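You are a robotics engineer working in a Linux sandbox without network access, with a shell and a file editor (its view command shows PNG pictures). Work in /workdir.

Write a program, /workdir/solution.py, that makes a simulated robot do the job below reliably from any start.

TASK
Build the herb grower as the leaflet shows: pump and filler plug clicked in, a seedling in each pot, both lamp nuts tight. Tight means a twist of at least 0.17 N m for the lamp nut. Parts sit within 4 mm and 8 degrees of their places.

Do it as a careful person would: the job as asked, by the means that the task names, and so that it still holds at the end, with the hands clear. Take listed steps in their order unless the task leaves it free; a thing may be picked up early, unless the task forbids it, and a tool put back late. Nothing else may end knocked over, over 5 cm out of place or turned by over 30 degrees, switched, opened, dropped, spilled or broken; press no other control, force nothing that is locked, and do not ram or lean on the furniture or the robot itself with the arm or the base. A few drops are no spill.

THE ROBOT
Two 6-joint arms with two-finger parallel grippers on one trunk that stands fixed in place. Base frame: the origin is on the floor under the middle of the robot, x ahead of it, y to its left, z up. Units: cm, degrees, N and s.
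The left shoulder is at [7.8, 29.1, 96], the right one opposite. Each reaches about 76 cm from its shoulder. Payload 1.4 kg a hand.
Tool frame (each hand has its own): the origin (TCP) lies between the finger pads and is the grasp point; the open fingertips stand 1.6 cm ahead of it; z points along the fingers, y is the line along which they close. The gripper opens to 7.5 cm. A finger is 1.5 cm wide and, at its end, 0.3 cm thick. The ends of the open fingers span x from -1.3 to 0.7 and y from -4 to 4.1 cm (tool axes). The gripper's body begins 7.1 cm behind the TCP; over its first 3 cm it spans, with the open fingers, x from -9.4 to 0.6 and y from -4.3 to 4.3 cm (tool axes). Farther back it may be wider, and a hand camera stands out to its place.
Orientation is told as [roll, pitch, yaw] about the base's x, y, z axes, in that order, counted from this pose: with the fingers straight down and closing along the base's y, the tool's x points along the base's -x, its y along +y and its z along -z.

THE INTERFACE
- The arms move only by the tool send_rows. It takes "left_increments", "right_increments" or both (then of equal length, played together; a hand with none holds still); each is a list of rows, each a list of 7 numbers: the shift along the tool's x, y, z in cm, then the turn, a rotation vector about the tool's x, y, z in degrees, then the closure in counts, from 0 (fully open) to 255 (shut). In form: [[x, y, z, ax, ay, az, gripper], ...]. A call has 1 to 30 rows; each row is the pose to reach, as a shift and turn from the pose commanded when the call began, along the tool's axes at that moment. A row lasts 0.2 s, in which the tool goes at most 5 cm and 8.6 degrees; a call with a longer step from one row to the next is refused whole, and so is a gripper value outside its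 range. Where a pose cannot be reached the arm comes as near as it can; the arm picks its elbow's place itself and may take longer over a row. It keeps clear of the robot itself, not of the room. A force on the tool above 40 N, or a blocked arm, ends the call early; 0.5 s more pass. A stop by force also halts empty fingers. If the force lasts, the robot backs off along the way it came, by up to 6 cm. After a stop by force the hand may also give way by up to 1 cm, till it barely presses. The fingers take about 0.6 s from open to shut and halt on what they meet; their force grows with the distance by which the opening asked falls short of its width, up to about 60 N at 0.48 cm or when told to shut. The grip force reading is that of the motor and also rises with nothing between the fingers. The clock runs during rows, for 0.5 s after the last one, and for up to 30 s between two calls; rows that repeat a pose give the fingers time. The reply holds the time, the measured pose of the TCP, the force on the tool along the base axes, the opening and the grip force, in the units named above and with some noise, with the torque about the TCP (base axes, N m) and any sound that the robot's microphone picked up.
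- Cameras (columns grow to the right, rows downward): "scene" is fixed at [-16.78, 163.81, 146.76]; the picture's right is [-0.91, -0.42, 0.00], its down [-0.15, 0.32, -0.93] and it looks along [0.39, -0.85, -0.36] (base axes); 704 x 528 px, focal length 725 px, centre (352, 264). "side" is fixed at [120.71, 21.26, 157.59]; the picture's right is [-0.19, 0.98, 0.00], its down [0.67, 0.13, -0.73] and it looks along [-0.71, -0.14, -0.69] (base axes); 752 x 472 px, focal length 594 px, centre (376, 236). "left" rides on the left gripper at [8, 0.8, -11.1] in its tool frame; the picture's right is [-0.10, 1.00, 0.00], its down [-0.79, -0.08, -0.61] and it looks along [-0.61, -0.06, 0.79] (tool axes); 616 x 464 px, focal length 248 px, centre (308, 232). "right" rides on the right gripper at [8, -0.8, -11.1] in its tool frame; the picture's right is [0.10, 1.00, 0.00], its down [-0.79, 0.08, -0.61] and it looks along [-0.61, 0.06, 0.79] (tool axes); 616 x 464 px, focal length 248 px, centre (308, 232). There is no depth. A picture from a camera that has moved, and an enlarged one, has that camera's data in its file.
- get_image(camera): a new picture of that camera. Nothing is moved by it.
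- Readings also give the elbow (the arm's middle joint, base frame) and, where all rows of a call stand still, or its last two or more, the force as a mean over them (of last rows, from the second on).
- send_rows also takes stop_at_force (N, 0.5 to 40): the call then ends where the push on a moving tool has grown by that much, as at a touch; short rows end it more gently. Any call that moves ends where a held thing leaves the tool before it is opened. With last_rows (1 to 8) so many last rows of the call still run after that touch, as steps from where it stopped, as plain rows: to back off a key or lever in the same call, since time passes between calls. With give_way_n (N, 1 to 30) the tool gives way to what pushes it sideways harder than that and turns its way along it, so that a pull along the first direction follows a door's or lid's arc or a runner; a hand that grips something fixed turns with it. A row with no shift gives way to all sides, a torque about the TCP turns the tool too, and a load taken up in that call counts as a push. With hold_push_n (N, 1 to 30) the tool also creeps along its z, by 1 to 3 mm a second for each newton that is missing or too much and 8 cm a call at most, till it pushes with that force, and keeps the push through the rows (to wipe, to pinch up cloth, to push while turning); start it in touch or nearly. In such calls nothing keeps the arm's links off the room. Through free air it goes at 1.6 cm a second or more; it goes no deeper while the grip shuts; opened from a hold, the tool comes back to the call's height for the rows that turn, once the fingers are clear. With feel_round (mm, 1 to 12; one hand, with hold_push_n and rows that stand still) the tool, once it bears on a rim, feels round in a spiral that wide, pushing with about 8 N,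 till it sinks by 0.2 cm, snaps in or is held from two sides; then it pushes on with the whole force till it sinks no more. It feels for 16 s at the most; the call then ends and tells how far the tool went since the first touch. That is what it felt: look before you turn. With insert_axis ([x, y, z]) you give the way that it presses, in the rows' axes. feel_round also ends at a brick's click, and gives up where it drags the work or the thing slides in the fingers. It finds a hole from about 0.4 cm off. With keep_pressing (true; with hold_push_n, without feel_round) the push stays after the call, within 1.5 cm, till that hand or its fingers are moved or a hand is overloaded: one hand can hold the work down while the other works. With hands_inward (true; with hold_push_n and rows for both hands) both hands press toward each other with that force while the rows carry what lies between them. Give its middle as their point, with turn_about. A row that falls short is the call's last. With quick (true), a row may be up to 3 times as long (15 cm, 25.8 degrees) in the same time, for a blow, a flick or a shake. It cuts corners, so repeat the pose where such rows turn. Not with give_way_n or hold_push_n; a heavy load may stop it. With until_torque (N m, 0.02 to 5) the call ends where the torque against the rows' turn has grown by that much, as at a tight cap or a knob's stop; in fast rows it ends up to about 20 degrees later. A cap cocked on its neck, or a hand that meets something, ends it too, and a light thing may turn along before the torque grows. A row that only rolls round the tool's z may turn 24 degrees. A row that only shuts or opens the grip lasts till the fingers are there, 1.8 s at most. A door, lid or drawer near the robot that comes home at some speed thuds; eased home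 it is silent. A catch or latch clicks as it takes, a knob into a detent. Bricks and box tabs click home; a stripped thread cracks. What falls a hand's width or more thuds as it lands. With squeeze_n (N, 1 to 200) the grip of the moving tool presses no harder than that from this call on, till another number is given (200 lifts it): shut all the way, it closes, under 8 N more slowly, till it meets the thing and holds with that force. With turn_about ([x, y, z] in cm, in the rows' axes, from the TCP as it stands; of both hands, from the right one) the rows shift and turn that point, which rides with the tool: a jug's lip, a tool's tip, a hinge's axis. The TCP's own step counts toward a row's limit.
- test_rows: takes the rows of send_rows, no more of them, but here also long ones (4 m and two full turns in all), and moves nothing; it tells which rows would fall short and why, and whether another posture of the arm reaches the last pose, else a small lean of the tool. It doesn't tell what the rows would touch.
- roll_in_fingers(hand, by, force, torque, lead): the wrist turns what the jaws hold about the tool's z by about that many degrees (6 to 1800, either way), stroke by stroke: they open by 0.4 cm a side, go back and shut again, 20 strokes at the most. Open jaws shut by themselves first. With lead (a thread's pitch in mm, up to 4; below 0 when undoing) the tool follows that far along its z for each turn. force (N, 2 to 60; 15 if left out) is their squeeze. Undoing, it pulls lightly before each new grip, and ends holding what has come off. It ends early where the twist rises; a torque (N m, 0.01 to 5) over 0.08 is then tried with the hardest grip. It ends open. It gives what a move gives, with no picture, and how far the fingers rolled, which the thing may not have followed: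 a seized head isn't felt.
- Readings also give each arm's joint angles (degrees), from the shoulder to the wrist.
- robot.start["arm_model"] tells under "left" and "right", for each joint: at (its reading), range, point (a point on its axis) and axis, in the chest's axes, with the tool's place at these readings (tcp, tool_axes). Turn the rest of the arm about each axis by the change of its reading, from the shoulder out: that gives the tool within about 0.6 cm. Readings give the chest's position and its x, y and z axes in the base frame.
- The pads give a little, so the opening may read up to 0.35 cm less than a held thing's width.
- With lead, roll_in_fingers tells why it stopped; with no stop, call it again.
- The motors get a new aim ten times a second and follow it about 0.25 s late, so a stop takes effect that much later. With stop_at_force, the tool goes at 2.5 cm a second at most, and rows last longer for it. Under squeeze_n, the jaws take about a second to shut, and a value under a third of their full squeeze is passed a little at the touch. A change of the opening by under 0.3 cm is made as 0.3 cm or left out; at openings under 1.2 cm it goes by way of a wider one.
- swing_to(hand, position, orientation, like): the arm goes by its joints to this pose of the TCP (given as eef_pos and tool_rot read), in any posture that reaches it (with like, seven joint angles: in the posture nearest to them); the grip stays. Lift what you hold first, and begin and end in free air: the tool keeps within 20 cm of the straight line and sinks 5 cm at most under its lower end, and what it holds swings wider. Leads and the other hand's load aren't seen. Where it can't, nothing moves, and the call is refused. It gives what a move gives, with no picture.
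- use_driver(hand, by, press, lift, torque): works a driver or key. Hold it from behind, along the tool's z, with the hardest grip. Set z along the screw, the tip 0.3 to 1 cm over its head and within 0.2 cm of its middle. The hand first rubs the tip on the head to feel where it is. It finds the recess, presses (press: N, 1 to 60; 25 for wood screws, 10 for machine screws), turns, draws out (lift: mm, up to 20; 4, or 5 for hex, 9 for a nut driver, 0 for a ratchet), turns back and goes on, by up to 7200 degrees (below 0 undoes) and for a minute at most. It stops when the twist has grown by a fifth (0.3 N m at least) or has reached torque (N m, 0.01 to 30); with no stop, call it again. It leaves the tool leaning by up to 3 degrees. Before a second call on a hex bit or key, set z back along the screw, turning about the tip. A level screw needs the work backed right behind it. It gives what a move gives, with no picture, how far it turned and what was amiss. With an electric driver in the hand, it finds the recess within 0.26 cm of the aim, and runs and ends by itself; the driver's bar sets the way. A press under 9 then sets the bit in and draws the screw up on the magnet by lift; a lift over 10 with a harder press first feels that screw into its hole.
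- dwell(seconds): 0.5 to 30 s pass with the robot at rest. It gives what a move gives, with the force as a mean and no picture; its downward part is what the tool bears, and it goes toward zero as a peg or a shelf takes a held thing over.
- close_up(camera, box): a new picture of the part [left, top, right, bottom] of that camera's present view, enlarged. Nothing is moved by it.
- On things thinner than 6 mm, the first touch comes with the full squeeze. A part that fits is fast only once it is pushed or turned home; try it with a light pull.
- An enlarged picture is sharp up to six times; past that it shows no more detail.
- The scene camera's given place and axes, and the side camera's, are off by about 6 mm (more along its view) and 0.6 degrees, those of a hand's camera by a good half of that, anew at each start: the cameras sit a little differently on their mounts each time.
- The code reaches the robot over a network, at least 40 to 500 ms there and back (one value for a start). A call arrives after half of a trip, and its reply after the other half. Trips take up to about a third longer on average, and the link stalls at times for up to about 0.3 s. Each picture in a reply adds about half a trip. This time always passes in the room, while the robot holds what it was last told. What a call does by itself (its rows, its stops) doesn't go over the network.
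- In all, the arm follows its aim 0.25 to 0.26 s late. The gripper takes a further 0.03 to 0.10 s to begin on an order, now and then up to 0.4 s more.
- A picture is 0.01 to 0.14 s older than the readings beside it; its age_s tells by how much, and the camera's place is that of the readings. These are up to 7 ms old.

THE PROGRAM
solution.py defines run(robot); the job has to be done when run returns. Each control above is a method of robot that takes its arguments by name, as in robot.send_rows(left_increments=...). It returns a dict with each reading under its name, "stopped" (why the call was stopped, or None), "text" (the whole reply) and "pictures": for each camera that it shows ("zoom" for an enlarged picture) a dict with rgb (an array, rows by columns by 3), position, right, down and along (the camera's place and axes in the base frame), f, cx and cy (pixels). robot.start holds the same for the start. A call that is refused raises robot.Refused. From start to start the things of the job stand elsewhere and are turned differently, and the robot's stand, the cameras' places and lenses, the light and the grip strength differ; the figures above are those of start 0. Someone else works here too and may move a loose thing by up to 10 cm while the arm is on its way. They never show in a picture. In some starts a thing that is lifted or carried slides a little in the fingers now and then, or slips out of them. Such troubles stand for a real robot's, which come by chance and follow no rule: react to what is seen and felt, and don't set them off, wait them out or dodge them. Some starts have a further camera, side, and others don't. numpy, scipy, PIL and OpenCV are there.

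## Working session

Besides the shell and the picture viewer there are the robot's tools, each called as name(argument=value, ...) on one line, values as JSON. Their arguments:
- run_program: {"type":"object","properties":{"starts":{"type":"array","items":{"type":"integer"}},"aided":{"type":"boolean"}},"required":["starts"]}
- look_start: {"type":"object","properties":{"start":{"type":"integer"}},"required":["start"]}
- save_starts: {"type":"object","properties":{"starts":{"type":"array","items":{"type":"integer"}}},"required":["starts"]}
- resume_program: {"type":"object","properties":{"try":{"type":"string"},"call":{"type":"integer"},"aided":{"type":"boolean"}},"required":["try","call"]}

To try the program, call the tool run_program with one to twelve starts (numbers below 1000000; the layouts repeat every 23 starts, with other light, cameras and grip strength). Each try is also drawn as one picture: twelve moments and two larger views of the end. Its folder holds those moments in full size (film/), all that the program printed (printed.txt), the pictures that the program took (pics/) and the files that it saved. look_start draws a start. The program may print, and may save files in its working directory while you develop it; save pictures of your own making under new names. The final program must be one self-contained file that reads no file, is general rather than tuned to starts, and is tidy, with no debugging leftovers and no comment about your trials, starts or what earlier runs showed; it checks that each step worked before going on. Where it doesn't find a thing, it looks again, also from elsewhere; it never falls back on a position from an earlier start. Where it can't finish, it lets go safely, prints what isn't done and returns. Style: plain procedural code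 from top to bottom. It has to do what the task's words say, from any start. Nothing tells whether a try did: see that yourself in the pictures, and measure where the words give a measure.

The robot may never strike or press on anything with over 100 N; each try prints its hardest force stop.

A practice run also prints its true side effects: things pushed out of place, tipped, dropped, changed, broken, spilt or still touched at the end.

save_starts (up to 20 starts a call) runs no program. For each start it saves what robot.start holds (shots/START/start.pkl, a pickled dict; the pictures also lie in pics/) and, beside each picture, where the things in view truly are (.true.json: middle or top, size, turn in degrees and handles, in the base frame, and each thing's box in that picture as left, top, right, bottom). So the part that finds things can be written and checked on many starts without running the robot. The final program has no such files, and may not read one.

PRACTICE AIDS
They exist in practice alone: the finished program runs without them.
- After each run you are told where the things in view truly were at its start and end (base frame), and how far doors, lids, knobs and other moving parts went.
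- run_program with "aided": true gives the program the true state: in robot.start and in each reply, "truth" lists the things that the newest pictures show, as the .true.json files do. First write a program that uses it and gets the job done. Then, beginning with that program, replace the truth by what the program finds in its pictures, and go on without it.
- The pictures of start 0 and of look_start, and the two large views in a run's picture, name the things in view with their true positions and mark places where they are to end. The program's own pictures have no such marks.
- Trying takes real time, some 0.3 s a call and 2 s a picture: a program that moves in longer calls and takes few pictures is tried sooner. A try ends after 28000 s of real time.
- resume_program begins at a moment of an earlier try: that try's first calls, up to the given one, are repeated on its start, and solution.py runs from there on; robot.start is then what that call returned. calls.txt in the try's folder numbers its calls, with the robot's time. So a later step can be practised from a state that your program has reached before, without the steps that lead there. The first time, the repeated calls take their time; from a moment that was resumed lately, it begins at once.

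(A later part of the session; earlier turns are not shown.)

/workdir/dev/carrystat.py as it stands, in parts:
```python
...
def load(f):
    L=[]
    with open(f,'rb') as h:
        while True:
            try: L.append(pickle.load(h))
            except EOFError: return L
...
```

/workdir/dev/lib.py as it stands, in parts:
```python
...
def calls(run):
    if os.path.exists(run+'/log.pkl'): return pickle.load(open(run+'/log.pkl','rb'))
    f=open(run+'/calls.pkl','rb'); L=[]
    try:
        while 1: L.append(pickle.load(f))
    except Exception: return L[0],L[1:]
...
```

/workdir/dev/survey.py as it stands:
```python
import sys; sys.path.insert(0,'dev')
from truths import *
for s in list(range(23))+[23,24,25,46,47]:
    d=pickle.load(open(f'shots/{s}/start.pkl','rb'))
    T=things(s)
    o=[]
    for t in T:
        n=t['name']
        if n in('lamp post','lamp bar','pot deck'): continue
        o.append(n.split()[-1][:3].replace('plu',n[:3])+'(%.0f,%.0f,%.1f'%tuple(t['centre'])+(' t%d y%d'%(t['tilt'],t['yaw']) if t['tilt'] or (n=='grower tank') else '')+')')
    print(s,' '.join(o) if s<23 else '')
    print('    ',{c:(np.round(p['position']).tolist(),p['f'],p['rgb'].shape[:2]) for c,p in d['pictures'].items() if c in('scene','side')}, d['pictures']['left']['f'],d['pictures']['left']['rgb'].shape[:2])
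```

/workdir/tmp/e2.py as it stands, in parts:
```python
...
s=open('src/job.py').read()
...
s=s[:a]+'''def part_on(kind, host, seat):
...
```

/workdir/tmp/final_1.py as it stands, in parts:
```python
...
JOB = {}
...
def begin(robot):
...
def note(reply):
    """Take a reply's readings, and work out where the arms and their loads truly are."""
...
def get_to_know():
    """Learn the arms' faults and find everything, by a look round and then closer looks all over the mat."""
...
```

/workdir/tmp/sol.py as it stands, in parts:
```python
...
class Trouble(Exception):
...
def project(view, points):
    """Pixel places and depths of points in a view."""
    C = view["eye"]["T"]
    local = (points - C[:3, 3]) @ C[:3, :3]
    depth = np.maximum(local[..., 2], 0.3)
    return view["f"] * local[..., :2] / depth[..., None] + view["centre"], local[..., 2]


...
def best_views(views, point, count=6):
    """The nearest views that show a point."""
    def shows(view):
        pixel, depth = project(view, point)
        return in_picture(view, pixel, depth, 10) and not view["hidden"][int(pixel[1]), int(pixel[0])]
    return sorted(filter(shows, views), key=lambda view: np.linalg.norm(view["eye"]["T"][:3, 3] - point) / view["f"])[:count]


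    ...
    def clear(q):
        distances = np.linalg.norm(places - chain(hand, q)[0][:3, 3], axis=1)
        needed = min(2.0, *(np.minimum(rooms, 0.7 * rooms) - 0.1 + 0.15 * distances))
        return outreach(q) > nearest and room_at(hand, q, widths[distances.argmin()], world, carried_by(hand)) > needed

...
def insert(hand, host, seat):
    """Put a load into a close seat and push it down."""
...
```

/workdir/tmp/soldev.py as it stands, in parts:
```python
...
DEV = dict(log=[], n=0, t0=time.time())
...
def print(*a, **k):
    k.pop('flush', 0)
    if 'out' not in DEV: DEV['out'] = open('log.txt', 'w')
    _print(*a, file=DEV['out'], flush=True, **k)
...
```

View /workdir/runs/067_start180/film.png

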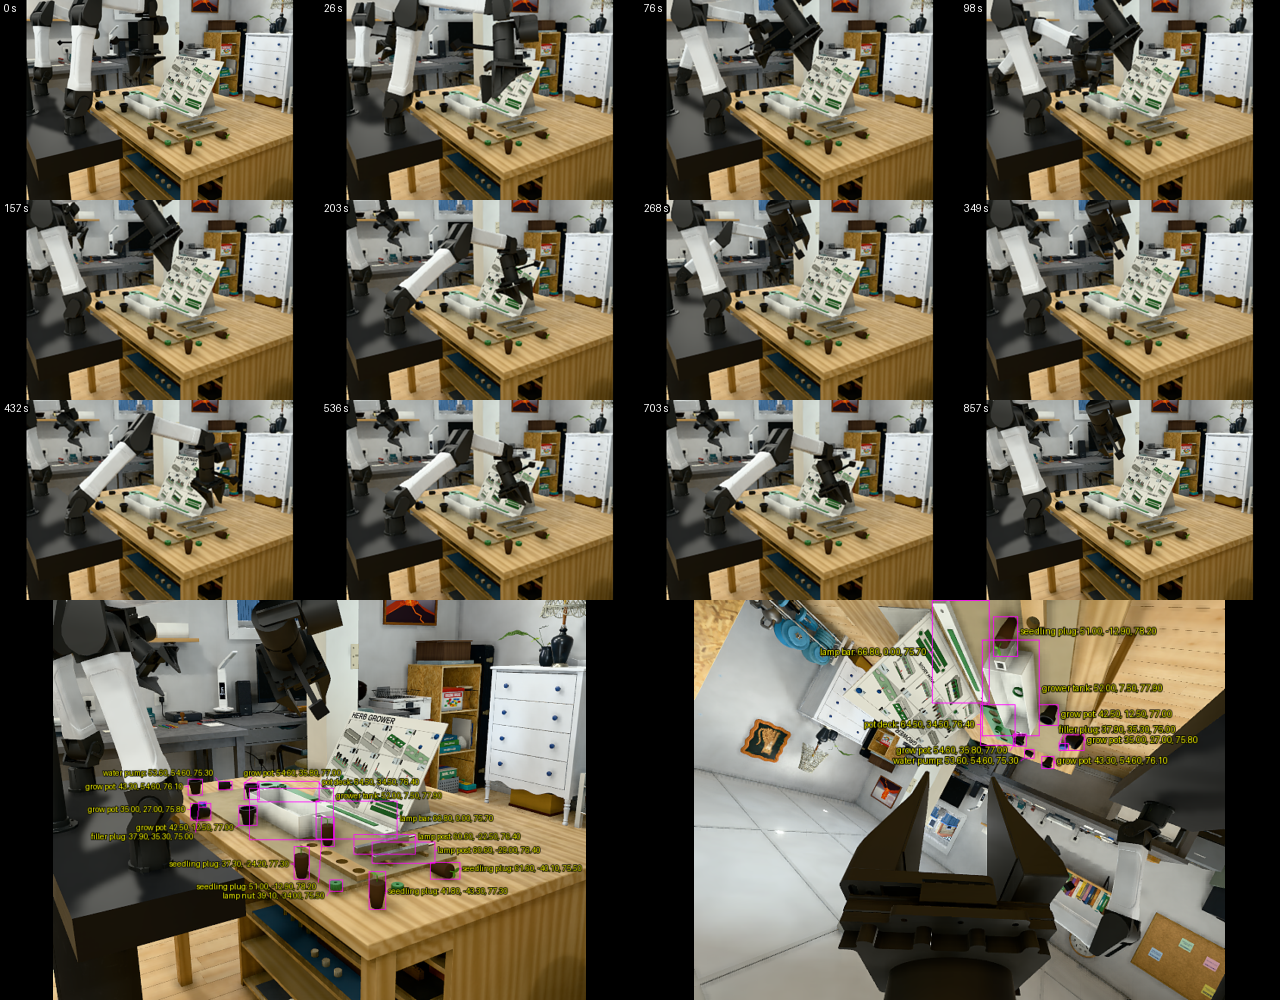

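```bash
cd /workdir && cat src/find.py src/parts.py; ls dev | tr '\n' ' '
```

```text
# ---------------------------------------------------------------- finding the parts

LOOK_ALIKES = (("tank",), ("deck",), ("bar",), ("plug",), ("nut",), ("pot", "pump", "seedling"), ("post",))
ALL_NUDGES = np.vstack([np.zeros(6), np.eye(6), -np.eye(6)])
LEVEL_NUDGES = ALL_NUDGES[~ALL_NUDGES[:, 2:5].any(1)]


def resting(kind, x, y, floor, tilt, yaw):
    """A part with its middle over a place, its axis tilted toward a direction and its lowest point on a floor."""
    form, R = SHAPES[kind], turn([0, 0, yaw]) @ turn([0, tilt, 0])
    middle = R @ form["middle"]
    return dict(kind=kind, shape=form, T=pose([x - middle[0], y - middle[1], floor - (form["points"] @ R[2]).min()], R))


def colour_map(views, z, known):
    """For each cell of the map at a height, how far the views agree on each colour there, leaving out known solids."""
    total = np.zeros((*MAP_SIZE, OTHER + 1), np.float32)
    for view in views:
        shown = np.float32(~view["hidden"])
        for pixels, depth in (project(view, points) for points in known):
            if depth.max() > 1:
                cv2.fillConvexPoly(shown, cv2.convexHull(np.int32(np.round(pixels[depth > 1]))), 0)
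        rgb, weight = from_above(view, view["smooth"], z), from_above(view, cv2.erode(shown, None), z) * sharpness(view, z)
        total[weight > 0.1] += colours_of(rgb[weight > 0.1] * view["gain"]) * weight[weight > 0.1, None]
    return total / (total[..., OTHER:] + 0.2)


def likely_places(kind, colours):
    """Places and directions at which a colour map looks most like a part from above."""
    size = int(SHAPES[kind]["radius"] / CELL) + 8
    cells = (np.indices((2 * size + 1,) * 2).reshape(2, -1).T - size) * CELL
    rays = unit(np.c_[cells, np.full(len(cells), -500)])
    best, yaws = np.zeros(MAP_SIZE, np.float32), np.zeros(MAP_SIZE)
    for yaw in range(0, 180, 4) if size > 25 else (0,):
        seen = cast(500 * UP, rays, [resting(kind, 0, 0, 0, RESTS[kind][0], yaw)])[2].reshape(2 * size + 1, -1)
        inside = seen != OTHER
        around = ndimage.binary_dilation(inside, iterations=7) & ~ndimage.binary_dilation(inside, iterations=2)
        score = sum(cv2.filter2D(colours[..., colour] ** 2, -1, (seen == colour) / inside.sum() - around / around.sum())
                    for colour in np.unique(seen[inside]))
        yaws[score > best] = yaw
        best = np.maximum(best, score)
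    peaks = (best == ndimage.maximum_filter(best, 13)) & (best > 0.12) & JOB["on table"]
    return np.c_[MAP[peaks], yaws[peaks]][np.argsort(-best[peaks])]


def best_views(views, point, count=6):
    """The nearest views that show a point."""
    def shows(view):
        pixel, depth = project(view, point)
        return in_picture(view, pixel, depth, 10) and not view["hidden"][int(pixel[1]), int(pixel[0])]
    return sorted(filter(shows, views), key=lambda view: np.linalg.norm(view["eye"]["T"][:3, 3] - point) / view["f"])[:count]


def patches_of(views, point, radius, scene):
    """Bundles of sight lines round a point, with the colours seen and what the known things explain of them."""
    patches = []
    spacing = max(0.3, radius / 25)
    for view in views:
        origin = view["eye"]["T"][:3, 3]
        across = np.linalg.svd([point - origin])[2][1:]
        grid = np.mgrid[-radius:radius:spacing, -radius:radius:spacing].reshape(2, -1).T
        points = point + grid[np.linalg.norm(grid, axis=1) < radius] @ across
        pixels, depth = project(view, points)
        u, v = np.clip(np.round(pixels), 0, view["size"] - 1).astype(int).T
        keep = in_picture(view, pixels, depth) & ~view["hidden"][v, u]
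        rays, suits = unit(points[keep] - origin), colours_of(view["smooth"][v[keep], u[keep]] * view["gain"])
        suits[:, OTHER] = 0.5
        depth, _, colour = cast(origin, rays, scene)
        patches.append(dict(origin=origin, rays=rays, suits=suits, depth=depth, area=spacing ** 2 / len(views),
                            explained=suits[np.arange(len(rays)), colour]))
    return patches


def likeness(body, patches):
    """How much more of the patches a body would explain, and how much of them it would cover, in cm2."""
    gain, area = 0.0, 0.0
    for patch in patches:
        depth, _, colour = cast(patch["origin"], patch["rays"], [body])
        k = np.flatnonzero(depth < patch["depth"])
        gain += (patch["suits"][k, colour[k]] - patch["explained"][k]).sum() * patch["area"]
        area += len(k) * patch["area"]
    return gain, area


def identify(views, guesses, nudges):
    """The part that best explains what the views show at one place, from guesses that are nudged about and fitted."""
    radius = max(guess["shape"]["radius"] for guess in guesses)
    patches = patches_of(views, np.mean([middle_of(guess) for guess in guesses], axis=0), radius + 2, JOB["scene"])
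    tried = []
    for guess in sorted(guesses, key=lambda guess: -likeness(guess, patches)[0]):
        guess["stance"] = guess["kind"], round(angle(guess["T"][:3, 2], UP))
        if len(tried) < 5 and sum(other["stance"] == guess["stance"] for other in tried) < 3 and \
                all(other["kind"] != guess["kind"] or angle(other["T"][:3, 2], guess["T"][:3, 2]) > 40 for other in tried):
            for step in (1.0, 1.0, 0.7, 0.5, 0.3) * (len(nudges) // 6):
                nudged = [shifted(about(middle_of(guess), by[3:] * 40 / radius) @ guess["T"], by[:3]) for by in step * nudges]
                guess["T"] = max(nudged, key=lambda T: likeness(dict(guess, T=T), patches)[0])
            tried.append(fitted(guess, views, patches))
    best = max(tried, key=merit)
    if best["kind"] in ("pump", "post", "plug"):
        tried.append(fitted(dict(best, T=best["T"] @ about(best["shape"]["middle"] - 0.25 * UP, [180, 0, 0])), views, patches))
    print('     ',middle_of(best),len(views),*['%s %d g%.1f s%.2f m%.2f|'%(g['kind'],angle(g['T'][:3,2],UP),g['gain'],g['gain']/(g['area']+.01),g['match']) for g in sorted(tried,key=merit)[::-1][:3]])  # DEV
    return max(tried, key=merit)


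def fitted(guess, views, patches):
    tilting = 40 / max(guess["shape"]["radius"], 2)
    fit(views, [alone(guess, 1.5, 1.5, 0.7, tilting, tilting, 30)], JOB["scene"], (1.0, 0.7, 0.4, 0.25), True)
    guess["gain"], guess["area"] = likeness(guess, patches)
    return guess


def merit(guess):
    return guess["gain"] * (0.3 + guess["match"])


def tilted(form, middle, tilt, yaw):
    """The pose of a shape with its middle at a point and its axis tilted toward a direction."""
    return pose(middle, turn(yaw * UP) @ turn([0, tilt, 0])) @ pose(-form["middle"])


def unspun(body):
    """A round part's pose, turned about its axis till its y axis is level. A nut's ends are alike, so the upper one is its top."""
    axis = body["T"][:3, 2] * (-1 if body["kind"] == "nut" and body["T"][2, 2] < 0 else 1)
    return tilted(body["shape"], middle_of(body), angle(axis, UP), np.degrees(np.arctan2(axis[1], axis[0])))


def is_round(body):
    return SYMMETRY.get(body["kind"], 180) < 90


def admit(body, views, least):
    """Add a part to the scene if it fits well enough, set squarely on its floor if it fits about as well that way."""
    if body["match"] > least and body["gain"] > 0.3 + 0.3 * body["area"]:
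        if is_round(body):
            body["T"] = unspun(body)
        kind, T, middle = body["kind"], body["T"], middle_of(body)
        tilt = min((tilt for tilt in RESTS[kind] if tilt != 45), key=lambda tilt: abs(tilt - angle(T[:3, 2], UP)))
        yaw = np.degrees(np.arctan2(*T[1::-1, 2 if tilt % 180 else 0]))
        floors = (0, 0.9, 1.7) if room_of([body], world_of(of_kind("stick", "rack"), [])) < 1.5 else (0, 0.9)
        square = min((resting(kind, *middle[:2], JOB["table"] + floor, tilt, yaw) for floor in floors),
                     key=lambda one: math.dist(middle_of(one), middle))
        fit(views, [alone(square, 0.5, 0.5, 0.02, 0.02, 0.02, 10)], JOB["scene"], (0.5, 0.25), True)
        apart = max(math.dist(middle_of(square), middle), angle(square["T"][:3, 2], T[:3, 2]) / 20)
        body["square"] = apart < (1 if square["match"] > body["match"] - 0.08 else 0.35)
        JOB["scene"].append(dict(body, T=square["T"]) if body["square"] else body)


def of_kind(*kinds):
    return [body for body in JOB["scene"] if body["kind"] in kinds]


def missing(kinds):
    return [kind for kind in kinds for _ in range(COUNTS[kind] - len(of_kind(kind)))]


def find_parts(views):
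    """Add to the scene those missing parts that the views show lying free, the plainest first."""
    for kinds, least in itertools.product(LOOK_ALIKES, (0.72, 0.6, 0.45)):
        if not missing(kinds):
            continue
        z = JOB["table"] + HEIGHTS[kinds[0]]
        known = [apply(body["T"], body["shape"]["skin"]) for body in of_kind(*COUNTS, "board")]
        for x, y, yaw in likely_places(kinds[0], colour_map(views, z, known))[:len(missing(kinds)) + 3]:
            near = best_views(views, np.array([x, y, z]))
            guesses = [resting(kind, x, y, JOB["table"] + floor, tilt, yaw + spin) for kind in sorted(set(missing(kinds)))
                       for tilt in RESTS[kind] for floor in ((0.5, 1.6) if kind == "post" else (0.1, 0.9))
                       for spin in (range(0, 360, 180 if kind == "post" else 30) if tilt % 180 else (0,))]
            if guesses and len(near) > 1:
                admit(identify(near, guesses, LEVEL_NUDGES), near, least)


def find_fallen(views, kind, place):
    """Add to the scene a part that lies anyhow near a place, on or in other things: there the views show its colour unexplained."""
    form = SHAPES[kind]
    points = np.mgrid[-20:20:0.8, -20:20:0.8, 0.6:23:0.8].reshape(3, -1).T + [*place[:2], JOB["table"]]
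    room = clearances(points, JOB["scene"], 5)
    points = points[(room > 0.2) & (room < min(form["radius"] + 1, 5))]
    votes, voters = np.zeros(len(points)), np.full(len(points), 0.5)
    for view in views:
        origin, (pixels, depth) = view["eye"]["T"][:3, 3], project(view, points)
        u, v = np.clip(np.round(pixels), 0, view["size"] - 1).astype(int).T
        met, _, colour = cast(origin, unit(points - origin), JOB["scene"])
        suits = colours_of(view["smooth"][v, u] * view["gain"])
        shown = in_picture(view, pixels, depth) & ~view["hidden"][v, u] & (met > np.linalg.norm(points - origin, axis=1))
        votes += shown * suits[:, form["solids"][0]["colour"]] * (1 - 0.6 * suits[np.arange(len(points)), colour])
        voters += shown
    votes /= voters
    wanted = len(missing([kind]))
    for _ in range(3):
        if len(missing([kind])) < wanted or np.sum(votes > 0.5) < 3:
            return
        cloud = points[votes > max(0.5, 0.75 * votes.max())]
        cloud = cloud[max(KDTree(cloud).query_ball_point(cloud, form["radius"]), key=len)]
        middle = cloud.mean(0)
        yaw = np.degrees(np.arctan2(*np.linalg.svd(cloud - middle, full_matrices=False)[2][0, 1::-1]))
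        guesses = [dict(kind=kind, shape=form, T=tilted(form, middle, tilt, yaw + spin)) for tilt in (0, 40, 65, 90, 115, 140, 180)
                   for spin in (range(0, 360, 30) if tilt % 180 else (0,))]
        near = best_views(views, middle)
        if len(near) > 1:
            admit(identify(near, guesses, ALL_NUDGES), near, 0.5)
        votes[np.linalg.norm(points - middle, axis=1) < form["radius"] + 1] = 0


def forget(body):
    JOB["scene"] = [other for other in JOB["scene"] if other is not body]


# ---------------------------------------------------------------- the kit

SOCKETS = (-15.2, 15.2)
POT_HOLES = (-10.6, -5.2, 5.2, 10.6)

SHAPES = dict(
    tank=shape(solid(block(13.87, 4.96, 0, 6.0, bevel=0.25), WHITE, [hollow(block(13.62, 4.72, 0.7, 6.0), True)]),
               *[solid(block(1.24, 1.24, 0, 5.55, x=x), WHITE, [hollow(block(0.76, 0.76, 2.4, 5.55, x=x), True)])
                 for x in SOCKETS],
               solid(lathe((1.77, 0.7), (1.77, 1.33)), GREEN, [hollow(lathe((1.45, 0.7), (1.45, 1.33)))]),
               solid(lathe((1.45, 0.7), (1.45, 0.72)), OTHER, (), False)),
    deck=shape(solid(block(13.9, 5.0, 0.7, 1.03), GREEN, [hollow(lathe((1.94, 0.7), (1.94, 1.03), x=x)) for x in POT_HOLES]),
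               solid(block(13.4, 4.5, 0, 0.7), GREEN, [hollow(block(13.2, 4.3, 0, 0.7))]),
               solid(lathe((1.49, 1.03), (1.49, 3.07)), GREEN, [hollow(lathe((1.0, 1.03), (1.0, 3.07)))])),
    bar=shape(solid(block(16.8, 1.9, 0, 1.28), WHITE, [hollow(lathe((0.41, 0), (0.41, 1.28), x=x)) for x in SOCKETS]),
              solid(block(10.95, 0.78, 1.28, 1.55), GREEN)),
    post=shape(solid(block(0.69, 0.69, 0, 14.95, bevel=0.06), METAL), solid(lathe((0.29, 14.95), (0.29, 17.0), (0.17, 17.15)), METAL)),
    pot=shape(solid(lathe((1.35, 0), (1.83, 3.18)), BLACK, [hollow(lathe((1.2, 0.3), (1.65, 3.18)), True)]),
              solid(lathe((2.29, 3.18), (2.29, 4.28)), BLACK, [hollow(lathe((1.7, 3.18), (1.7, 4.28)))])),
    pump=shape(solid(lathe((1.39, 0), (1.39, 2.4)), BLACK), solid(lathe((1.22, 2.4), (1.22, 3.95)), BLACK),
               solid(lathe((0.38, 3.95), (0.38, 4.47)), BLUE)),
    seedling=shape(solid(lathe((0.95, 0), (1.47, 2.8), (1.49, 4.8)), BROWN), solid(block(0.1, 0.1, 4.8, 6.7), GREEN, (), False)),
    plug=shape(solid(lathe((0.88, 0), (0.88, 0.6)), BLUE), solid(lathe((1.45, 0.6), (1.45, 1.8)), BLUE)),
    nut=shape(solid(lathe((1.19, 0), (1.24, 0.15), (1.24, 1.05), (1.19, 1.2)), GREEN, [hollow(lathe((0.32, 0), (0.32, 1.2)))])))

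COUNTS = dict(tank=1, deck=1, bar=1, post=2, pot=4, pump=1, seedling=4, plug=1, nut=2)

# The tilts at which each part can rest, and the height over the table at which it is looked for.
RESTS = dict(tank=(0,), deck=(0,), bar=(0,), post=(90,), pot=(0, 75, 180), pump=(0, 92), seedling=(0, 80),
             plug=(0, 45, 90, 180), nut=(0, 90))
HEIGHTS = dict(tank=6.3, deck=1.9, bar=2.0, post=2.4, pot=2.8, pump=1.9, seedling=2.0, plug=1.6, nut=1.2)
barreach.py build.sh carrystat.py design.py dims.py dims2.py e1.py e2.py e3.py e4.py e5.py expbase.py fitj.py fm.py free.py gt.py lib.py mock.py mont.py pba.py pba2.py pba3.py pm.py rep.sh s1.py s2.py s3.py sfm.py shapes0.py show.sh sub.py survey.py t1.py t10.py t11.py t12.py t13.py t14.py t15.py t16.py t17.py t18.py t19.py t2.py t20.py t21.py t22.py t23.py t24.py t25.py t26.py t27.py t28.py t29.py t3.py t30.py t31.py t32.py t33.py t34.py t35.py t36.py t37.py t38.py t39.py t4.py t40.py t41.py t42.py t43.py t44.py t45.py t46.py t47.py t5.py t6.py t7.py t8.py t9.py tcal.py track.py truths.py tsweep.py wrap.py x1.py x2.py x3.py y1.py y2.py y3.py y4.py y5.py y9.py 
```

```bash
cd /workdir && cat src/see.py; sed -n '/^def fit/,$p' src/fit.py
```

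```text
# ---------------------------------------------------------------- taking pictures

def project(view, points):
    """Pixel places and depths of points in a view."""
    C = view["eye"]["T"]
    local = (points - C[:3, 3]) @ C[:3, :3]
    depth = np.maximum(local[..., 2], 0.3)
    return view["f"] * local[..., :2] / depth[..., None] + view["centre"], local[..., 2]


def rays_of(view, pixels):
    flat = (pixels - view["centre"]) / view["f"]
    return unit(np.c_[flat, np.ones(len(flat))]) @ view["eye"]["T"][:3, :3].T


def in_picture(view, pixels, depth, border=3):
    return (depth > 2) & np.all((pixels > border) & (pixels < view["size"] - 1 - border), axis=-1)


def sample(image, pixels):
    pixels = pixels.astype(np.float32)
    return cv2.remap(image, pixels[..., 0], pixels[..., 1], cv2.INTER_LINEAR, borderMode=cv2.BORDER_REPLICATE)


def ramp(values, nought, full):
    return np.clip((values - nought) / (full - nought), 0, 1)


def colours_of(rgb):
    """How well pixels, times their camera's gain, suit each of the named colours, from 0 to 1, along a last axis."""
    r, g, b = np.moveaxis(np.log(rgb + np.float32(12)), -1, 0)
    light = (r + g + b) / 3
    leaf = ramp(g - r, 0.05, 0.2) * ramp(g - b, 0.08, 0.25)
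    blue = ramp(b - r, 0.3, 0.6) * ramp(b - g, 0.12, 0.3)
    plain = (1 - leaf) * (1 - blue)
    dark, ruddy = np.maximum(plain * ramp(light, 4.45, 4.0), ramp(light, 3.6, 3.2)), ramp(r - g, 0.12, 0.26)
    return np.stack([dark * (1 - 0.3 * ruddy),
                     dark * (0.7 + 0.3 * ruddy),
                     leaf * ramp(b - r, -0.5, -0.25),
                     blue,
                     plain * ramp(light, 4.2, 4.7) * ramp(b - r, -0.26, -0.13),
                     plain * ramp(light, 3.8, 4.2) * ramp(b - r, -0.36, -0.16),
                     plain * ramp(light, 3.9, 4.3) * ramp(b - r, -0.13, -0.28),
                     np.ones_like(light)], axis=-1)


def covered_by(view, bodies):
    """The part of a picture that these bodies cover, with a rim round it."""
    u, v = np.meshgrid(np.arange(3.5, view["size"][0], 8), np.arange(3.5, view["size"][1], 8))
    who = cast(view["eye"]["T"][:3, 3], rays_of(view, np.c_[u.ravel(), v.ravel()]), bodies)[1].reshape(u.shape)
    return cv2.resize(cv2.dilate((who >= 0).astype(np.uint8), np.ones((3, 3))), tuple(view["size"].tolist())) > 0


def camera_now(camera):
    """A camera as it stands, without a picture."""
    lens = JOB["lenses"][camera]
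    if camera in HANDS:
        return dict(lens, eye=dict(T=ARMS[camera]["T"] @ ARMS[camera]["mount"] @ seat_of(camera), doubt=(0.08, 0.1)))
    return dict(lens, eye=dict(T=lens["T"], doubt=(0.2, 0.06)))


def take(camera, points=None):
    """A view from a camera: the whole picture, or the part round some points, enlarged."""
    view = dict(camera_now(camera), camera=camera)
    if points is None:
        picture = JOB["robot"].get_image(camera=camera)["pictures"][camera]
    else:
        pixels = np.clip(project(view, points)[0], 0, view["size"])
        half = np.clip((np.ptp(pixels, axis=0) / view["size"]).max(), 1 / 6, 1) * view["size"] / 2
        middle = np.clip((pixels.min(0) + pixels.max(0)) / 2, half, view["size"] - half)
        box = np.round(np.r_[middle - half, middle + half]).astype(int).tolist()
        picture = JOB["robot"].close_up(camera=camera, box=box)["pictures"]["zoom"]
    view.update(lens_of(picture), rgb=picture["rgb"], arms=robot_bodies("left") + robot_bodies("right"))
    if camera in HANDS:
        arm = ARMS[camera]
        view.update(q=arm["q"], way=arm["way"], read=camera_read(picture))
        view["eye"]["T"] = arm["mend"] @ view["read"] @ seat_of(camera)
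    view.update(hidden=covered_by(view, view["arms"]), smooth=cv2.GaussianBlur(view["rgb"], (0, 0), 0.6))
    return view
def fit(views, groups, scene, reaches=(0.6, 0.25, 0.1), steady=False):
    """Move bodies, and within their doubt the cameras, till the outlines lie on the edges in the pictures.

    A group holds bodies that move as one, how far they may be from where they are believed to be, in cm and degrees,
    and the frame in which that is told. Each body is given the number of its outline points in view, the share of
    them that found an edge, and that share for the direction in which it is least."""
    eyes = {id(view["eye"]): view["eye"] for view in views}.values()
    bodies = [body for group in groups for body in group[0]]
    groups = groups + [([eye], (1e-3, 1e-3) if steady else eye["doubt"], eye["T"]) for eye in eyes]
    pivots = [frame[:3, 3].copy() for _, _, frame in groups]
    number = {id(thing): i for i, group in enumerate(groups) for thing in group[0]}
    firmness = block_diag(*[frame[:3, :3] / half ** 2 @ frame[:3, :3].T for _, doubt, frame in groups
                            for half in np.repeat(doubt, 6 // len(doubt)).reshape(2, 3)])
    slots, moved = np.arange(len(firmness)).reshape(-1, 6), np.zeros(len(firmness))
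    lines = []
    for reach in reaches:
        lines = [line for view in views for body in bodies for line in [outline(body, view, scene)] if line]
        for line in lines:
            search_edges(line, reach)
        for width in np.array([0.7, 0.5, 0.35, 0.25, 0.2]) * reach:
            H, g = firmness.copy(), -firmness @ moved
            for line in lines:
                body, view = line["body"], line["view"]
                C = view["eye"]["T"]
                points = apply(body["T"], line["local"])
                pixels, depth = project(view, points)
                misses = line["found"] - ((pixels - line["pixels"]) * line["normal"]).sum(1)[:, None]
                trust = line["score"] / (1 + misses ** 2 / (1 + (1.5 * width * line["scale"][:, None]) ** 2)) ** 2
                pick = np.arange(len(trust)), trust.argmax(1)
                noise = np.hypot(0.6, 0.03 * line["scale"])
                line["off"] = np.where(line["score"][pick] > 0.08, np.abs(misses[pick]) / noise, np.inf)
                weight = trust[pick] / noise ** 2 / (3 + len(noise) / (10 * body["shape"]["radius"]))
                pull = np.c_[view["f"] * line["normal"], -((pixels - view["centre"]) * line["normal"]).sum(1)]
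                pull = line["pull"] = pull / np.maximum(depth, 1)[:, None] @ C[:3, :3].T
                i, j = number[id(body)], number[id(view["eye"])]
                J = np.c_[pull, np.radians(np.cross(points - pivots[i], pull)), -pull, -np.radians(np.cross(points - pivots[j], pull))]
                k, swell = np.r_[slots[i], slots[j]], SWELL * line["outward"] * line["scale"]
                weighed = (J - np.outer(swell, swell * weight @ J) / (1 + swell * weight @ swell)) * weight[:, None]
                H[np.ix_(k, k)] += weighed.T @ J
                g[k] += weighed.T @ misses[pick]
            change = np.linalg.solve(H, g)
            moved += change
            for group, pivot, step in zip(groups, pivots, change.reshape(-1, 6)):
                for thing in group[0]:
                    thing["T"] = shifted(about(pivot, step[3:]) @ thing["T"], step[:3])
                pivot += step[:3]
    for body in bodies:
        off = np.concatenate([line["off"] for line in lines if line["body"] is body] + [[np.inf]])
        pull = unit(np.vstack([line["pull"] for line in lines if line["body"] is body] + [UP]))
        near = off < 3.5
        shares = np.linalg.eigvals(np.linalg.solve(pull.T @ pull + np.eye(3), pull[near].T @ pull[near] + near.mean() * np.eye(3)))
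        body.update(seen=len(off) - 1, match=np.mean(off < 2), weakest=shares.real.min())
    return lines
```

```bash
cd /workdir && cat dev/rep.sh dev/mock.py; df -h /workdir | tail -1; free -g | head -2; echo; for d in runs/0{48,50,51,53,60,64,67}_*; do echo -n "${d:5} "; sed '/\] found/q' $d/log.txt | grep -E "^ +\[.*\] [0-9] (pump|seedling)" | sed 's/^ *\[.*\] [0-9] //' | python3 -c "
import sys,re
o=[]
for l in sys.stdin:
    g=[(k,int(t),float(a),float(m)) for k,t,a,s,m in re.findall(r'(\w+) (\d+) g(\S+) s(\S+) m([\d.]+)',l)]
    b=g[0]; r=[x for x in g if x[0]!=b[0]]
    q=(r[0][2]*(.3+r[0][3]))/(b[2]*(.3+b[3])+1e-9) if r else 0
    if q>0.7 or b[3]<0.72: o.append('%s%d m%.2f vs %s'%(b[0][:4],b[1],b[3],'%s%d m%.2f q%.2f'%(r[0][0][:4],r[0][1],r[0][3],q) if r else '-'))
print('; '.join(o[:5]))"; done | awk 'NF>1' | cut -c1-230
```

```text
#!/bin/bash
# summary of runs
for d in /workdir/runs/$1_start*; do echo "== $(basename $d) $(tail -1 $d/printed.txt | cut -c1-200) $(grep END $d/log.txt)"; grep -E "TROUBLE|looked|Traceback|Error|thud|crack|grower|REFUSED|STOP|Not done" $d/log.txt | cut -c1-${2:-170} | head -${3:-14}; done
# crude offline robot, to catch errors in the program's logic
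from lib import *
useall()
import t17, __main__ as M
t17.__dict__.update({k:v for k,v in M.__dict__.items() if not k.startswith('__')})
use('dev/wrap.py')
RGB=np.array([[40,40,42],[70,45,25],[90,180,110],[50,110,220],[225,225,225],[150,150,152],[170,145,100],[120,100,80]],float)
class Mock:
    class Refused(Exception): pass
    def __init__(s,n,chaos):
        s.rng=np.random.default_rng(n); t17.truth_scene(n,s.rng); s.start=JOB['robot'].start; s.chaos=chaos
        for k in missing(COUNTS):
            b=dict(kind=k,shape=SHAPES[k]); b['T']=[T for T in free_rests(b,60) if T[2,2]>.9 and 35<T[0,3]<55 and abs(T[1,3])<45][0]; JOB['scene'].append(b); JOB['reply']=dict(JOB['reply'],time=JOB['reply']['time']+1)
        JOB['on table']=off_by(of_kind('table'),74)<4
        s.W=[dict(b) for b in JOB['scene']]; s.t=0
        s.A={h:dict(cmd=ARMS[h]['read'],read=ARMS[h]['read'],w=7.5,held=None,m=0) for h in HANDS}
    def true(s,h,T):
        q=joints_for(h,T); return q+joint_errors(h,q,ARMS[h]['way'])[0]
    def free(s,b,T):
        O=[o for o in s.W if o is not b]; B=dict(b,T=T)
        return clearances(apply(T,b['shape']['points']),O,1).min()>-0.03 and clearances(np.vstack([apply(o['T'],o['shape']['skin']) for o in O]),[B],1).min()>-0.03
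    def reply(s,text='',stopped=None,pics={}):
        r=dict(time=s.t,text=text,stopped=stopped,pictures=pics,truth=[dict(name=[n for n in NAMES if NAMES[n]==b['kind']][0],centre=middle_of(b).round(2).tolist(),tilt=round(angle(b['T'][:3,2],UP)),yaw=np.degrees(np.arctan2(b['T'][1,0],b['T'][0,0]))) for b in s.W if b['kind'] in COUNTS])
        for h,a in s.A.items():
            q=joints_for(h,a['read']); S=SIDE[h]
            r.update({h+'_eef_pos':a['read'][:3,3].tolist(),h+'_tool_rot':Rotation.from_matrix(a['read'][:3,:3]@FINGERS_DOWN).as_euler('xyz',degrees=True).tolist(),h+'_joint angles':[-S*q[0],q[1],0,q[2],q[3],S*q[4]+90,S*q[5]],h+'_grip_width':a['w'],h+'_grip_force':9*bool(a['held']),h+'_ft_force':[0,0,0],h+'_moment':[0,0,a['m']]})
        return r
    def fall(s,b):
        k=b['kind']; tilt=angle(b['T'][:3,2],UP); r=min(RESTS[k]+(0,),key=lambda x:abs(x-tilt))
        b['T']=shifted(about(middle_of(b),(r-tilt)*unit(np.cross(UP,b['T'][:3,2])))@b['T'],0.1*UP)
        for st in (0.15,0.02):
            while s.free(b,shifted(b['T'],-st*UP)) and b['T'][2,3]>60: b['T']=shifted(b['T'],-st*UP)
    def send_rows(s,**kw):
        text='';stopped=None
        for h,a in s.A.items():
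            rows=kw.get(h+'_increments')
            if not rows: continue
            assert np.isfinite(rows).all() and len(rows)<=30
            P=[a['cmd']@pose(r[:3],turn(r[3:6])) for r in rows]; s.t+=.2*len(rows)+.7; want=7.5-rows[-1][6]/34.3; a['m']=0
            T0=chain(h,s.true(h,a['read']))[0]; b=a['held']
            if b and want>WIDTHS[b['kind']]:
                a['held']=None
                if not b.get('fixed'): s.fall(b)
            elif not b and want<a['w']-.3:
                for o in s.W:
                    if o['kind'] in WIDTHS and want<WIDTHS[o['kind']]<a['w'] and clearances(apply(T0,[[0,y,PAD] for y in np.linspace(-1,1,21)*a['w']/2]),[o]).min()<0.1: a['held']=o; a['g']=inv(T0)@o['T']
            b=a['held']; a['w']=WIDTHS[b['kind']]-.05 if b else want
            spin=sum(turn_of(B@inv(A))[2] for A,B in zip([a['cmd']]+P,P))
            a['cmd']=P[-1]; a['read']=shifted(P[-1],s.rng.normal(0,.03,3)); T=chain(h,s.true(h,a['read']))[0]
            if b and b.get('fixed'):
                if b['kind']=='nut':
                    b['turned']=min(b['turned']-spin,2175 if s.sq(kw)<20 else 9999); a['m']=.06+max(0,b['turned']-2160)*.015; b['T']=shifted(b['T0'],-min(b['turned'],2160)/3600*UP)
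                else: a['read']=shifted(a['read'],(b['T']-T@a['g'])[:3,3])
            elif b:
                B=T@a['g']; rise=0; tank=[o for o in s.W if o['kind']=='tank'][0]['T']; loc=apply(inv(tank),B[:3,3])
                stop={'pump':1.07,'plug':8.07,'nut':19.15}.get(b['kind'],-9); here=abs(loc[1])<.6 and abs(abs(loc[0])-15.2*(b['kind']=='nut'))<.6
                if not s.free(b,B) and not s.free(b,shifted(b['T'],[.5,0,.15])) and s.free(b,shifted(b['T'],[0,0,.15])): N=shifted(b['T'],(B-b['T'])[2,3]*UP); a['read']=N@inv(B)@a['read']; B=N
                while rise<2.5 and (not s.free(b,shifted(B,rise*UP)) or (here and loc[2]+rise<stop)): rise+=.03
                a['read']=shifted(a['read'],rise*UP); b['T']=shifted(B,rise*UP)
                if here and loc[2]+rise<stop+.1:
                    if b['kind']=='nut' and spin<-40: b.update(fixed=1,turned=-spin,T0=pose(b['T'][:3,3]))
                    if b['kind']!='nut' and P[-1][2,3]-min(p[2,3] for p in P)>4: b.update(fixed=1,T=shifted(b['T'],-.3*UP)); text='heard: snap'
                if rise==0 and gap(T,T0)[0]>4 and s.rng.random()<s.chaos:
                    if s.rng.random()<.6: a['g']=shifted(about(PAD*UP,[0,s.rng.normal(0,8),0])@a['g'],[0,0,.3]); print('*** SLIDE')
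                    else: a['held']=None; a['w']=want; s.fall(b); stopped='a held thing left the tool'; print('*** DROP',middle_of(b))
            elif gap(T,T0)[0]>10 and s.rng.random()<s.chaos:
                o=min((o for o in s.W if o['kind'] in WIDTHS),key=lambda o:math.dist(middle_of(o),T[:3,3]))
                for _ in range(20*(o['T'][2,3]<77 and not o.get('fixed') and math.dist(middle_of(o),T[:3,3])<9)):
                    N=shifted(about(middle_of(o),s.rng.normal(0,15)*UP)@o['T'],s.rng.uniform(-7,7,3)*[1,1,0])
                    if s.free(o,shifted(N,.05*UP)): o['T']=N; s.fall(o); print('*** MOVED',o['kind'],middle_of(o)); break
        return s.reply(text,stopped)
    def sq(s,kw): s._sq=kw.get('squeeze_n',getattr(s,'_sq',200)); return s._sq
    def swing_to(s,hand,**kw): s.A[hand]['cmd']=s.A[hand]['read']; return s.reply()
    def dwell(s,seconds): return s.reply()
    def close_up(s,camera,box,name='zoom'):
        L=JOB['lenses'][camera]; z=616/(box[2]-box[0]); f=L['f']*z; c=(L['centre']+.5-box[:2])*z
        a=s.A[camera]; C=chain(camera,s.true(camera,a['read']))[0]@ARMS[camera]['mount']@seat_of(camera); R=a['read']@ARMS[camera]['mount']
        u,v=np.meshgrid(np.arange(.5,616,2),np.arange(.5,464,2)); rays=rays_of(dict(f=f,centre=c-.5,eye=dict(T=C)),np.c_[u.ravel(),v.ravel()])
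        d,who,col=cast(C[:3,3],rays,s.W+[b for h in HANDS for b in arm_bodies(h,s.true(h,s.A[h]['read']),s.A[h]['w'])])
        X=(rays*d[:,None]).reshape(232,308,3); n=unit(np.cross(np.gradient(X,axis=0),np.gradient(X,axis=1))); sh=cv2.medianBlur(np.float32(.8+n@[.1,.07,.2]),3)
        im=cv2.resize(RGB[col].reshape(232,308,3)*sh[...,None],(616,464))
        return s.reply(pics={name:dict(rgb=np.uint8(im.clip(0,255)),position=R[:3,3],right=R[:3,0],down=R[:3,1],along=R[:3,2],f=f,cx=c[0],cy=c[1])})
    def get_image(s,camera): return s.close_up(camera,np.array([0,0,616,464]),camera)
n=int(sys.argv[1]); R=Mock(n,float(sys.argv[2])); skip=sys.argv[3:]
os.makedirs('runs/mock%d'%n,exist_ok=True); os.chdir('runs/mock%d'%n); os.system('rm -f *')
def resumed(robot):
    JOB['robot']=robot; DEV['replay']=True
    for b in of_kind(*COUNTS): b['square']=True
    of_kind('tank')[0]['seat']=pose()
    for h in HANDS: face_tank(h)
    for kind,hk,xs,z,_ in STEPS:
        if not skip or kind==skip[0]: break
        for (host,x),b in zip(itertools.product(of_kind(hk),xs),of_kind(kind)):
            b.update(T=host['T']@pose([x,0,z]),seat=host['seat']@pose([x,0,z]),done=1); R.W[[o is b for o in JOB['scene']].index(True)].update(T=b['T'],fixed=1)
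    globals().update(begin=lambda r: 0, get_to_know=lambda: 0)
run(R)
/dev/vda        252G   15G   67G  19% /
               total        used        free      shared  buff/cache   available
Mem:               3           0           3           0           0           3

048_start15 pump82 m0.58 vs -
053_start104 seed0 m0.69 vs -; seed84 m0.34 vs -; seed82 m0.33 vs -; seed72 m0.60 vs -
064_start130 pump81 m0.36 vs seed101 m0.44 q0.74
```

```bash
cd /workdir && cat dev/lib.py | head -40; cat src/survey.py; sed -n '/^def learn_gains/,/^$/p' src/*.py; ls runs/067_start180/pics | head -12; cat runs/067_start180/pics/$(ls runs/067_start180/pics | grep json | sed -n 8p)
```

```text
import sys,json,glob,pickle,os
sys.path.insert(0,'/workdir/src'); sys.path.insert(0,'/workdir/dev')
from kin import *
from mont import mont
np.set_printoptions(precision=2,suppress=True,linewidth=200)
def load(run):
    run=glob.glob(f'/workdir/runs/{run:03d}_*')[0] if isinstance(run,int) else run
    L=pickle.load(open(run+'/log.pkl','rb'))
    fs=[f for f in sorted(glob.glob(run+'/pics/*.png')) if not os.path.basename(f).startswith('000')]
    P=[l for l in L if l['pics']]
    assert len(fs)==len(P),(len(fs),len(P))
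    out=[]
    for f,l in zip(fs,P):
        p=dict(list(l['pics'].values())[0]); p['file']=f; p['cam']=l['kw']['camera']; p['read']=l['read']; p['truth']=l['truth']; p['n']=l['n'];p['cmd']=l['cmd']
        p['C']=pose(p['position'],Rotation.from_matrix(np.array([p['right'],p['down'],p['along']]).T).as_matrix())
        out.append(p)
    return L,out
def proj(p,X,C=None):
    c=apply(inv(p['C'] if C is None else C),X)
    return np.stack([p['f']*c[...,0]/c[...,2]+p['cx']-0.5,p['f']*c[...,1]/c[...,2]+p['cy']-0.5],-1)
def rectify(p,T,ur,vr,s=20,C=None,gamma=1,grid=1,im=None):
    u,v=np.meshgrid(np.arange(ur[0],ur[1],1/s),np.arange(vr[0],vr[1],1/s))
    uv=proj(p,apply(T,np.stack([u,v,u*0],-1)),C).astype(np.float32)
    if im is None: im=cv2.imread(p['file'])
    o=cv2.remap(im,uv[...,0],uv[...,1],cv2.INTER_CUBIC)
    o=(255*(o/255.)**gamma).astype(np.uint8)
    g=o.copy()
    if grid:
      for a in np.arange(np.ceil(ur[0]/grid)*grid,ur[1],grid):
        x=int(round((a-ur[0])*s)); cv2.line(g,(x,0),(x,9999),(0,0,255) if abs(a)<1e-6 else (255,255,0),1); cv2.putText(o,'%g'%a,(x+1,10),0,0.33,(0,0,255),1)
      for a in np.arange(np.ceil(vr[0]/grid)*grid,vr[1],grid):
        y=int(round((a-vr[0])*s)); cv2.line(g,(0,y),(9999,y),(0,0,255) if abs(a)<1e-6 else (255,255,0),1); cv2.putText(o,'%g'%a,(1,y-1),0,0.33,(0,0,255),1)
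    return cv2.addWeighted(o,0.72,g,0.28,0)
def use(*fs):
    import __main__
    for f in fs: exec(compile(open('/workdir/'+f).read(),f,'exec'),__main__.__dict__)
def toview(p,eye=None):
    return dict(lab=cv2.cvtColor(cv2.GaussianBlur(cv2.imread(p['file']),(0,0),0.7),cv2.COLOR_BGR2Lab),f=p['f'],centre=np.array([p['cx'],p['cy']])-0.5,eye=eye or dict(T=p['C'].copy(),doubt=(1,1)),arms=[],p=p)
def draw(view,lines,s=1,project=None):
    import __main__


# ---------------------------------------------------------------- a first look round

# Poses of the left hand, high above any table: x, y, z, heading, tilt and lean. The right hand mirrors them.
SURVEY = ((46, 11, 93, 15, 60, -30), (37, 12, 93, 35, 20, -35), (40, 11, 95, 35, -10, -15), (51, 30, 93, 95, 15, -5),
          (45, 37, 94, 90, 60, -5), (30, 60, 95, 60, 45, 0), (20, 54, 95, 70, 0, 10), (23, 59, 102, 15, -5, 25),
          (27, 66, 107, -35, 0, 35), (35, 64, 94, -15, 30, -5), (39, 58, 92, -35, 60, 25), (32, 40, 92, -45, 50, -10),
          (52, 22, 93, -70, 65, 40), (54, 21, 109, -95, -15, 40), (48, 26, 98, -5, 25, 0))


def survey():
    """Views of the table and the room from many poses of both hands."""
    views = []
    for x, y, z, heading, tilt, lean in SURVEY:
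        goals = {hand: joints_for(hand, pose([x, y * s, z], tool_turn(heading * s, tilt, lean * s))) for hand, s in SIDE.items()}
        with contextlib.suppress(Trouble):
            send({hand: commands_for(hand, by_joints(hand, ARMS[hand]["true"], q) + [q]) for hand, q in goals.items()})
        views += [take(hand) for hand in HANDS]
    return views
def learn_gains(views, points, colour, percentile):
    """Set each camera's gains so that a surface has its known colour."""
    for camera in {view["camera"] for view in views}:
        seen = [colour[None]]
        for view in (view for view in views if view["camera"] == camera):
            pixels, depth = project(view, points)
            u, v = pixels[in_picture(view, pixels, depth)].astype(int).T
            rgb = view["rgb"][v, u]
            seen.append(rgb[~view["hidden"][v, u] & (rgb[:, 0] > 1.1 * rgb[:, 2] + 8)])
        JOB["lenses"][camera]["gain"][:] = colour / np.percentile(np.vstack(seen), percentile, axis=0)
        print('   gain',camera,JOB["lenses"][camera]["gain"])  # DEV

000_left.json
000_left.png
000_right.json
000_right.png
000_scene.json
000_scene.png
000_side.json
000_side.png
002_left.json
002_left.png
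003_right.json
003_right.png
{"position": [24.95, -9.61, 98.93], "right": [0.4048, 0.7375, 0.5406], "down": [0.1952, -0.6472, 0.7369], "along": [0.8933, -0.1927, -0.406], "f": 247.5, "cx": 308.0, "cy": 232.0, "age_s": 0.043}
```

```bash
cd /workdir && mkdir -p tmp/fs && cat > dev/replay.py <<'E'
# replays a DEV run up to its first find_parts and stores the state
import sys,os,glob,pickle
os.environ['OMP_NUM_THREADS']='1'; os.environ['OPENBLAS_NUM_THREADS']='1'
d=sys.argv[1]; out='/workdir/tmp/fs/%s.pkl'%os.path.basename(d)
if os.path.exists(out): sys.exit()
exec(open('/workdir/tmp/final_1.py').read()); cv2.setNumThreads(1)
L=[]
with open(d+'/calls.pkl','rb') as h:
    while len(L)<140:
        try: L.append(pickle.load(h))
        except EOFError: break
fs=[f for f in sorted(glob.glob(d+'/pics/*.png'),key=lambda f:int(os.path.basename(f).split('_')[0])) if not os.path.basename(f).startswith('000')]
class R:
    class Refused(Exception): pass
    start=L[0]; i=1; k=0; last=L[0]
    def send_rows(s,**kw):
        if L[s.i][0]=='send_rows': s.last=L[s.i][2]; s.i+=1
        return s.last
    def swing_to(s,**kw):
        if L[s.i][0]=='swing_to': s.last=L[s.i][2]; s.i+=1
        return s.last
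    def get_image(s,camera):
        assert L[s.i][0]=='get_image' and L[s.i][1]['camera']==camera,(d,s.i)
        r=L[s.i][2]; r['pictures'][camera]['rgb']=cv2.imread(fs[s.k])[...,::-1].copy(); s.i+=1; s.k+=1
        return r
_take=take
def take(camera,points=None):
    r=JOB['robot']
    while L[r.i][0] in ('send_rows','swing_to'): r.last=L[r.i][2]; r.i+=1; note(r.last)
    v=_take(camera); v['file']=os.path.abspath(fs[r.k-1]); return v
def find_parts(views):
    pickle.dump(({k:v for k,v in JOB.items() if k not in('robot','reply','views')},[{k:v for k,v in w.items() if k in('f','centre','size','gain','eye','camera','arms','hidden','file')} for w in views],L[0]['truth']),open(out,'wb')); sys.exit()
for p in L[0]['pictures'].values(): p.setdefault('rgb',np.zeros((464,616,3),np.uint8))
begin(R()); get_to_know()
E
time python dev/replay.py runs/067_start180; ls -la tmp/fs; (ls -d runs/0{67,64,60,53,51,50,48}_* | xargs -P2 -n1 python dev/replay.py > tmp/replay.log 2>&1 &)
```

```text
total 12896
drwxr-xr-x  2 agent agent     4096 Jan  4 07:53 .
drwxr-xr-x 15 agent agent     4096 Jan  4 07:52 ..
-rw-r--r--  1 agent agent 13195377 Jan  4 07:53 067_start180.pkl
real	0m56.956s
user	0m54.263s
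sys	0m2.444s
```

```bash
cd /workdir && cat > dev/fs.py <<'E'
import sys,os,glob,pickle
os.environ['OMP_NUM_THREADS']='1'; os.environ['OPENBLAS_NUM_THREADS']='1'
import __main__ as M
for f in 'kin geo hand parts arms see fit calib survey ground find plan skills seat job'.split(): exec(compile(open('/workdir/src/%s.py'%f).read(),f,'exec'),M.__dict__)
import numpy as np, cv2; cv2.setNumThreads(1); np.set_printoptions(precision=2,suppress=True,linewidth=200)
NAMES={'grower tank':'tank','pot deck':'deck','grow pot':'pot','seedling plug':'seedling','lamp post':'post','lamp bar':'bar','water pump':'pump','filler plug':'plug','lamp nut':'nut'}
def state(f):
    J,V,T=pickle.load(open(f,'rb')); M.JOB.clear(); M.JOB.update(J)
    for v in V: v['rgb']=cv2.imread(v['file'])[...,::-1].copy(); v['smooth']=cv2.GaussianBlur(v['rgb'],(0,0),0.6)
    return V,[dict(t,kind=NAMES[t['name']]) for t in T if t['name'] in NAMES]
E
cat > tmp/t_a.py <<'E'
import sys; sys.path.insert(0,'/workdir/dev')
from fs import *
V,T=state('/workdir/tmp/fs/067_start180.pkl')
rows=[]
for t in T:
    if t['kind']=='pump' or t['kind']=='seedling' and t['tilt']>30 or t['kind']=='pot' and t['tilt']>30:
        c=np.array(t['centre']); ims=[]; cols=[]
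        for v in best_views(V,c):
            p,d=project(v,c); s=int(5*v['f']/d)
            im=cv2.getRectSubPix(v['rgb'],(2*s,2*s),tuple(p)); ims.append(cv2.resize(im,(240,240),interpolation=cv2.INTER_CUBIC)[...,::-1])
            px=np.median(cv2.getRectSubPix(v['rgb'],(s//3,s//3),tuple(p)).reshape(-1,3),0); cols.append((px*v['gain']).round())
        rows.append(np.hstack(ims)); print(t['kind'],*cols)
cv2.imwrite('/workdir/tmp/v180.png',np.vstack(rows))
E
python tmp/t_a.py
```

```text
seedling [84. 58. 37.] [87. 60. 40.] [82. 55. 35.] [83. 57. 35.] [75. 49. 22.] [55. 34. 10.]
pot [31. 33. 31.] [23. 21. 15.] [18. 19. 18.] [22. 23. 21.] [17. 14.  9.] [20. 21. 19.]
pump [29. 31. 31.] [24. 27. 26.] [27. 26. 21.] [21. 18. 11.] [24. 24. 22.] [27. 28. 26.]
```

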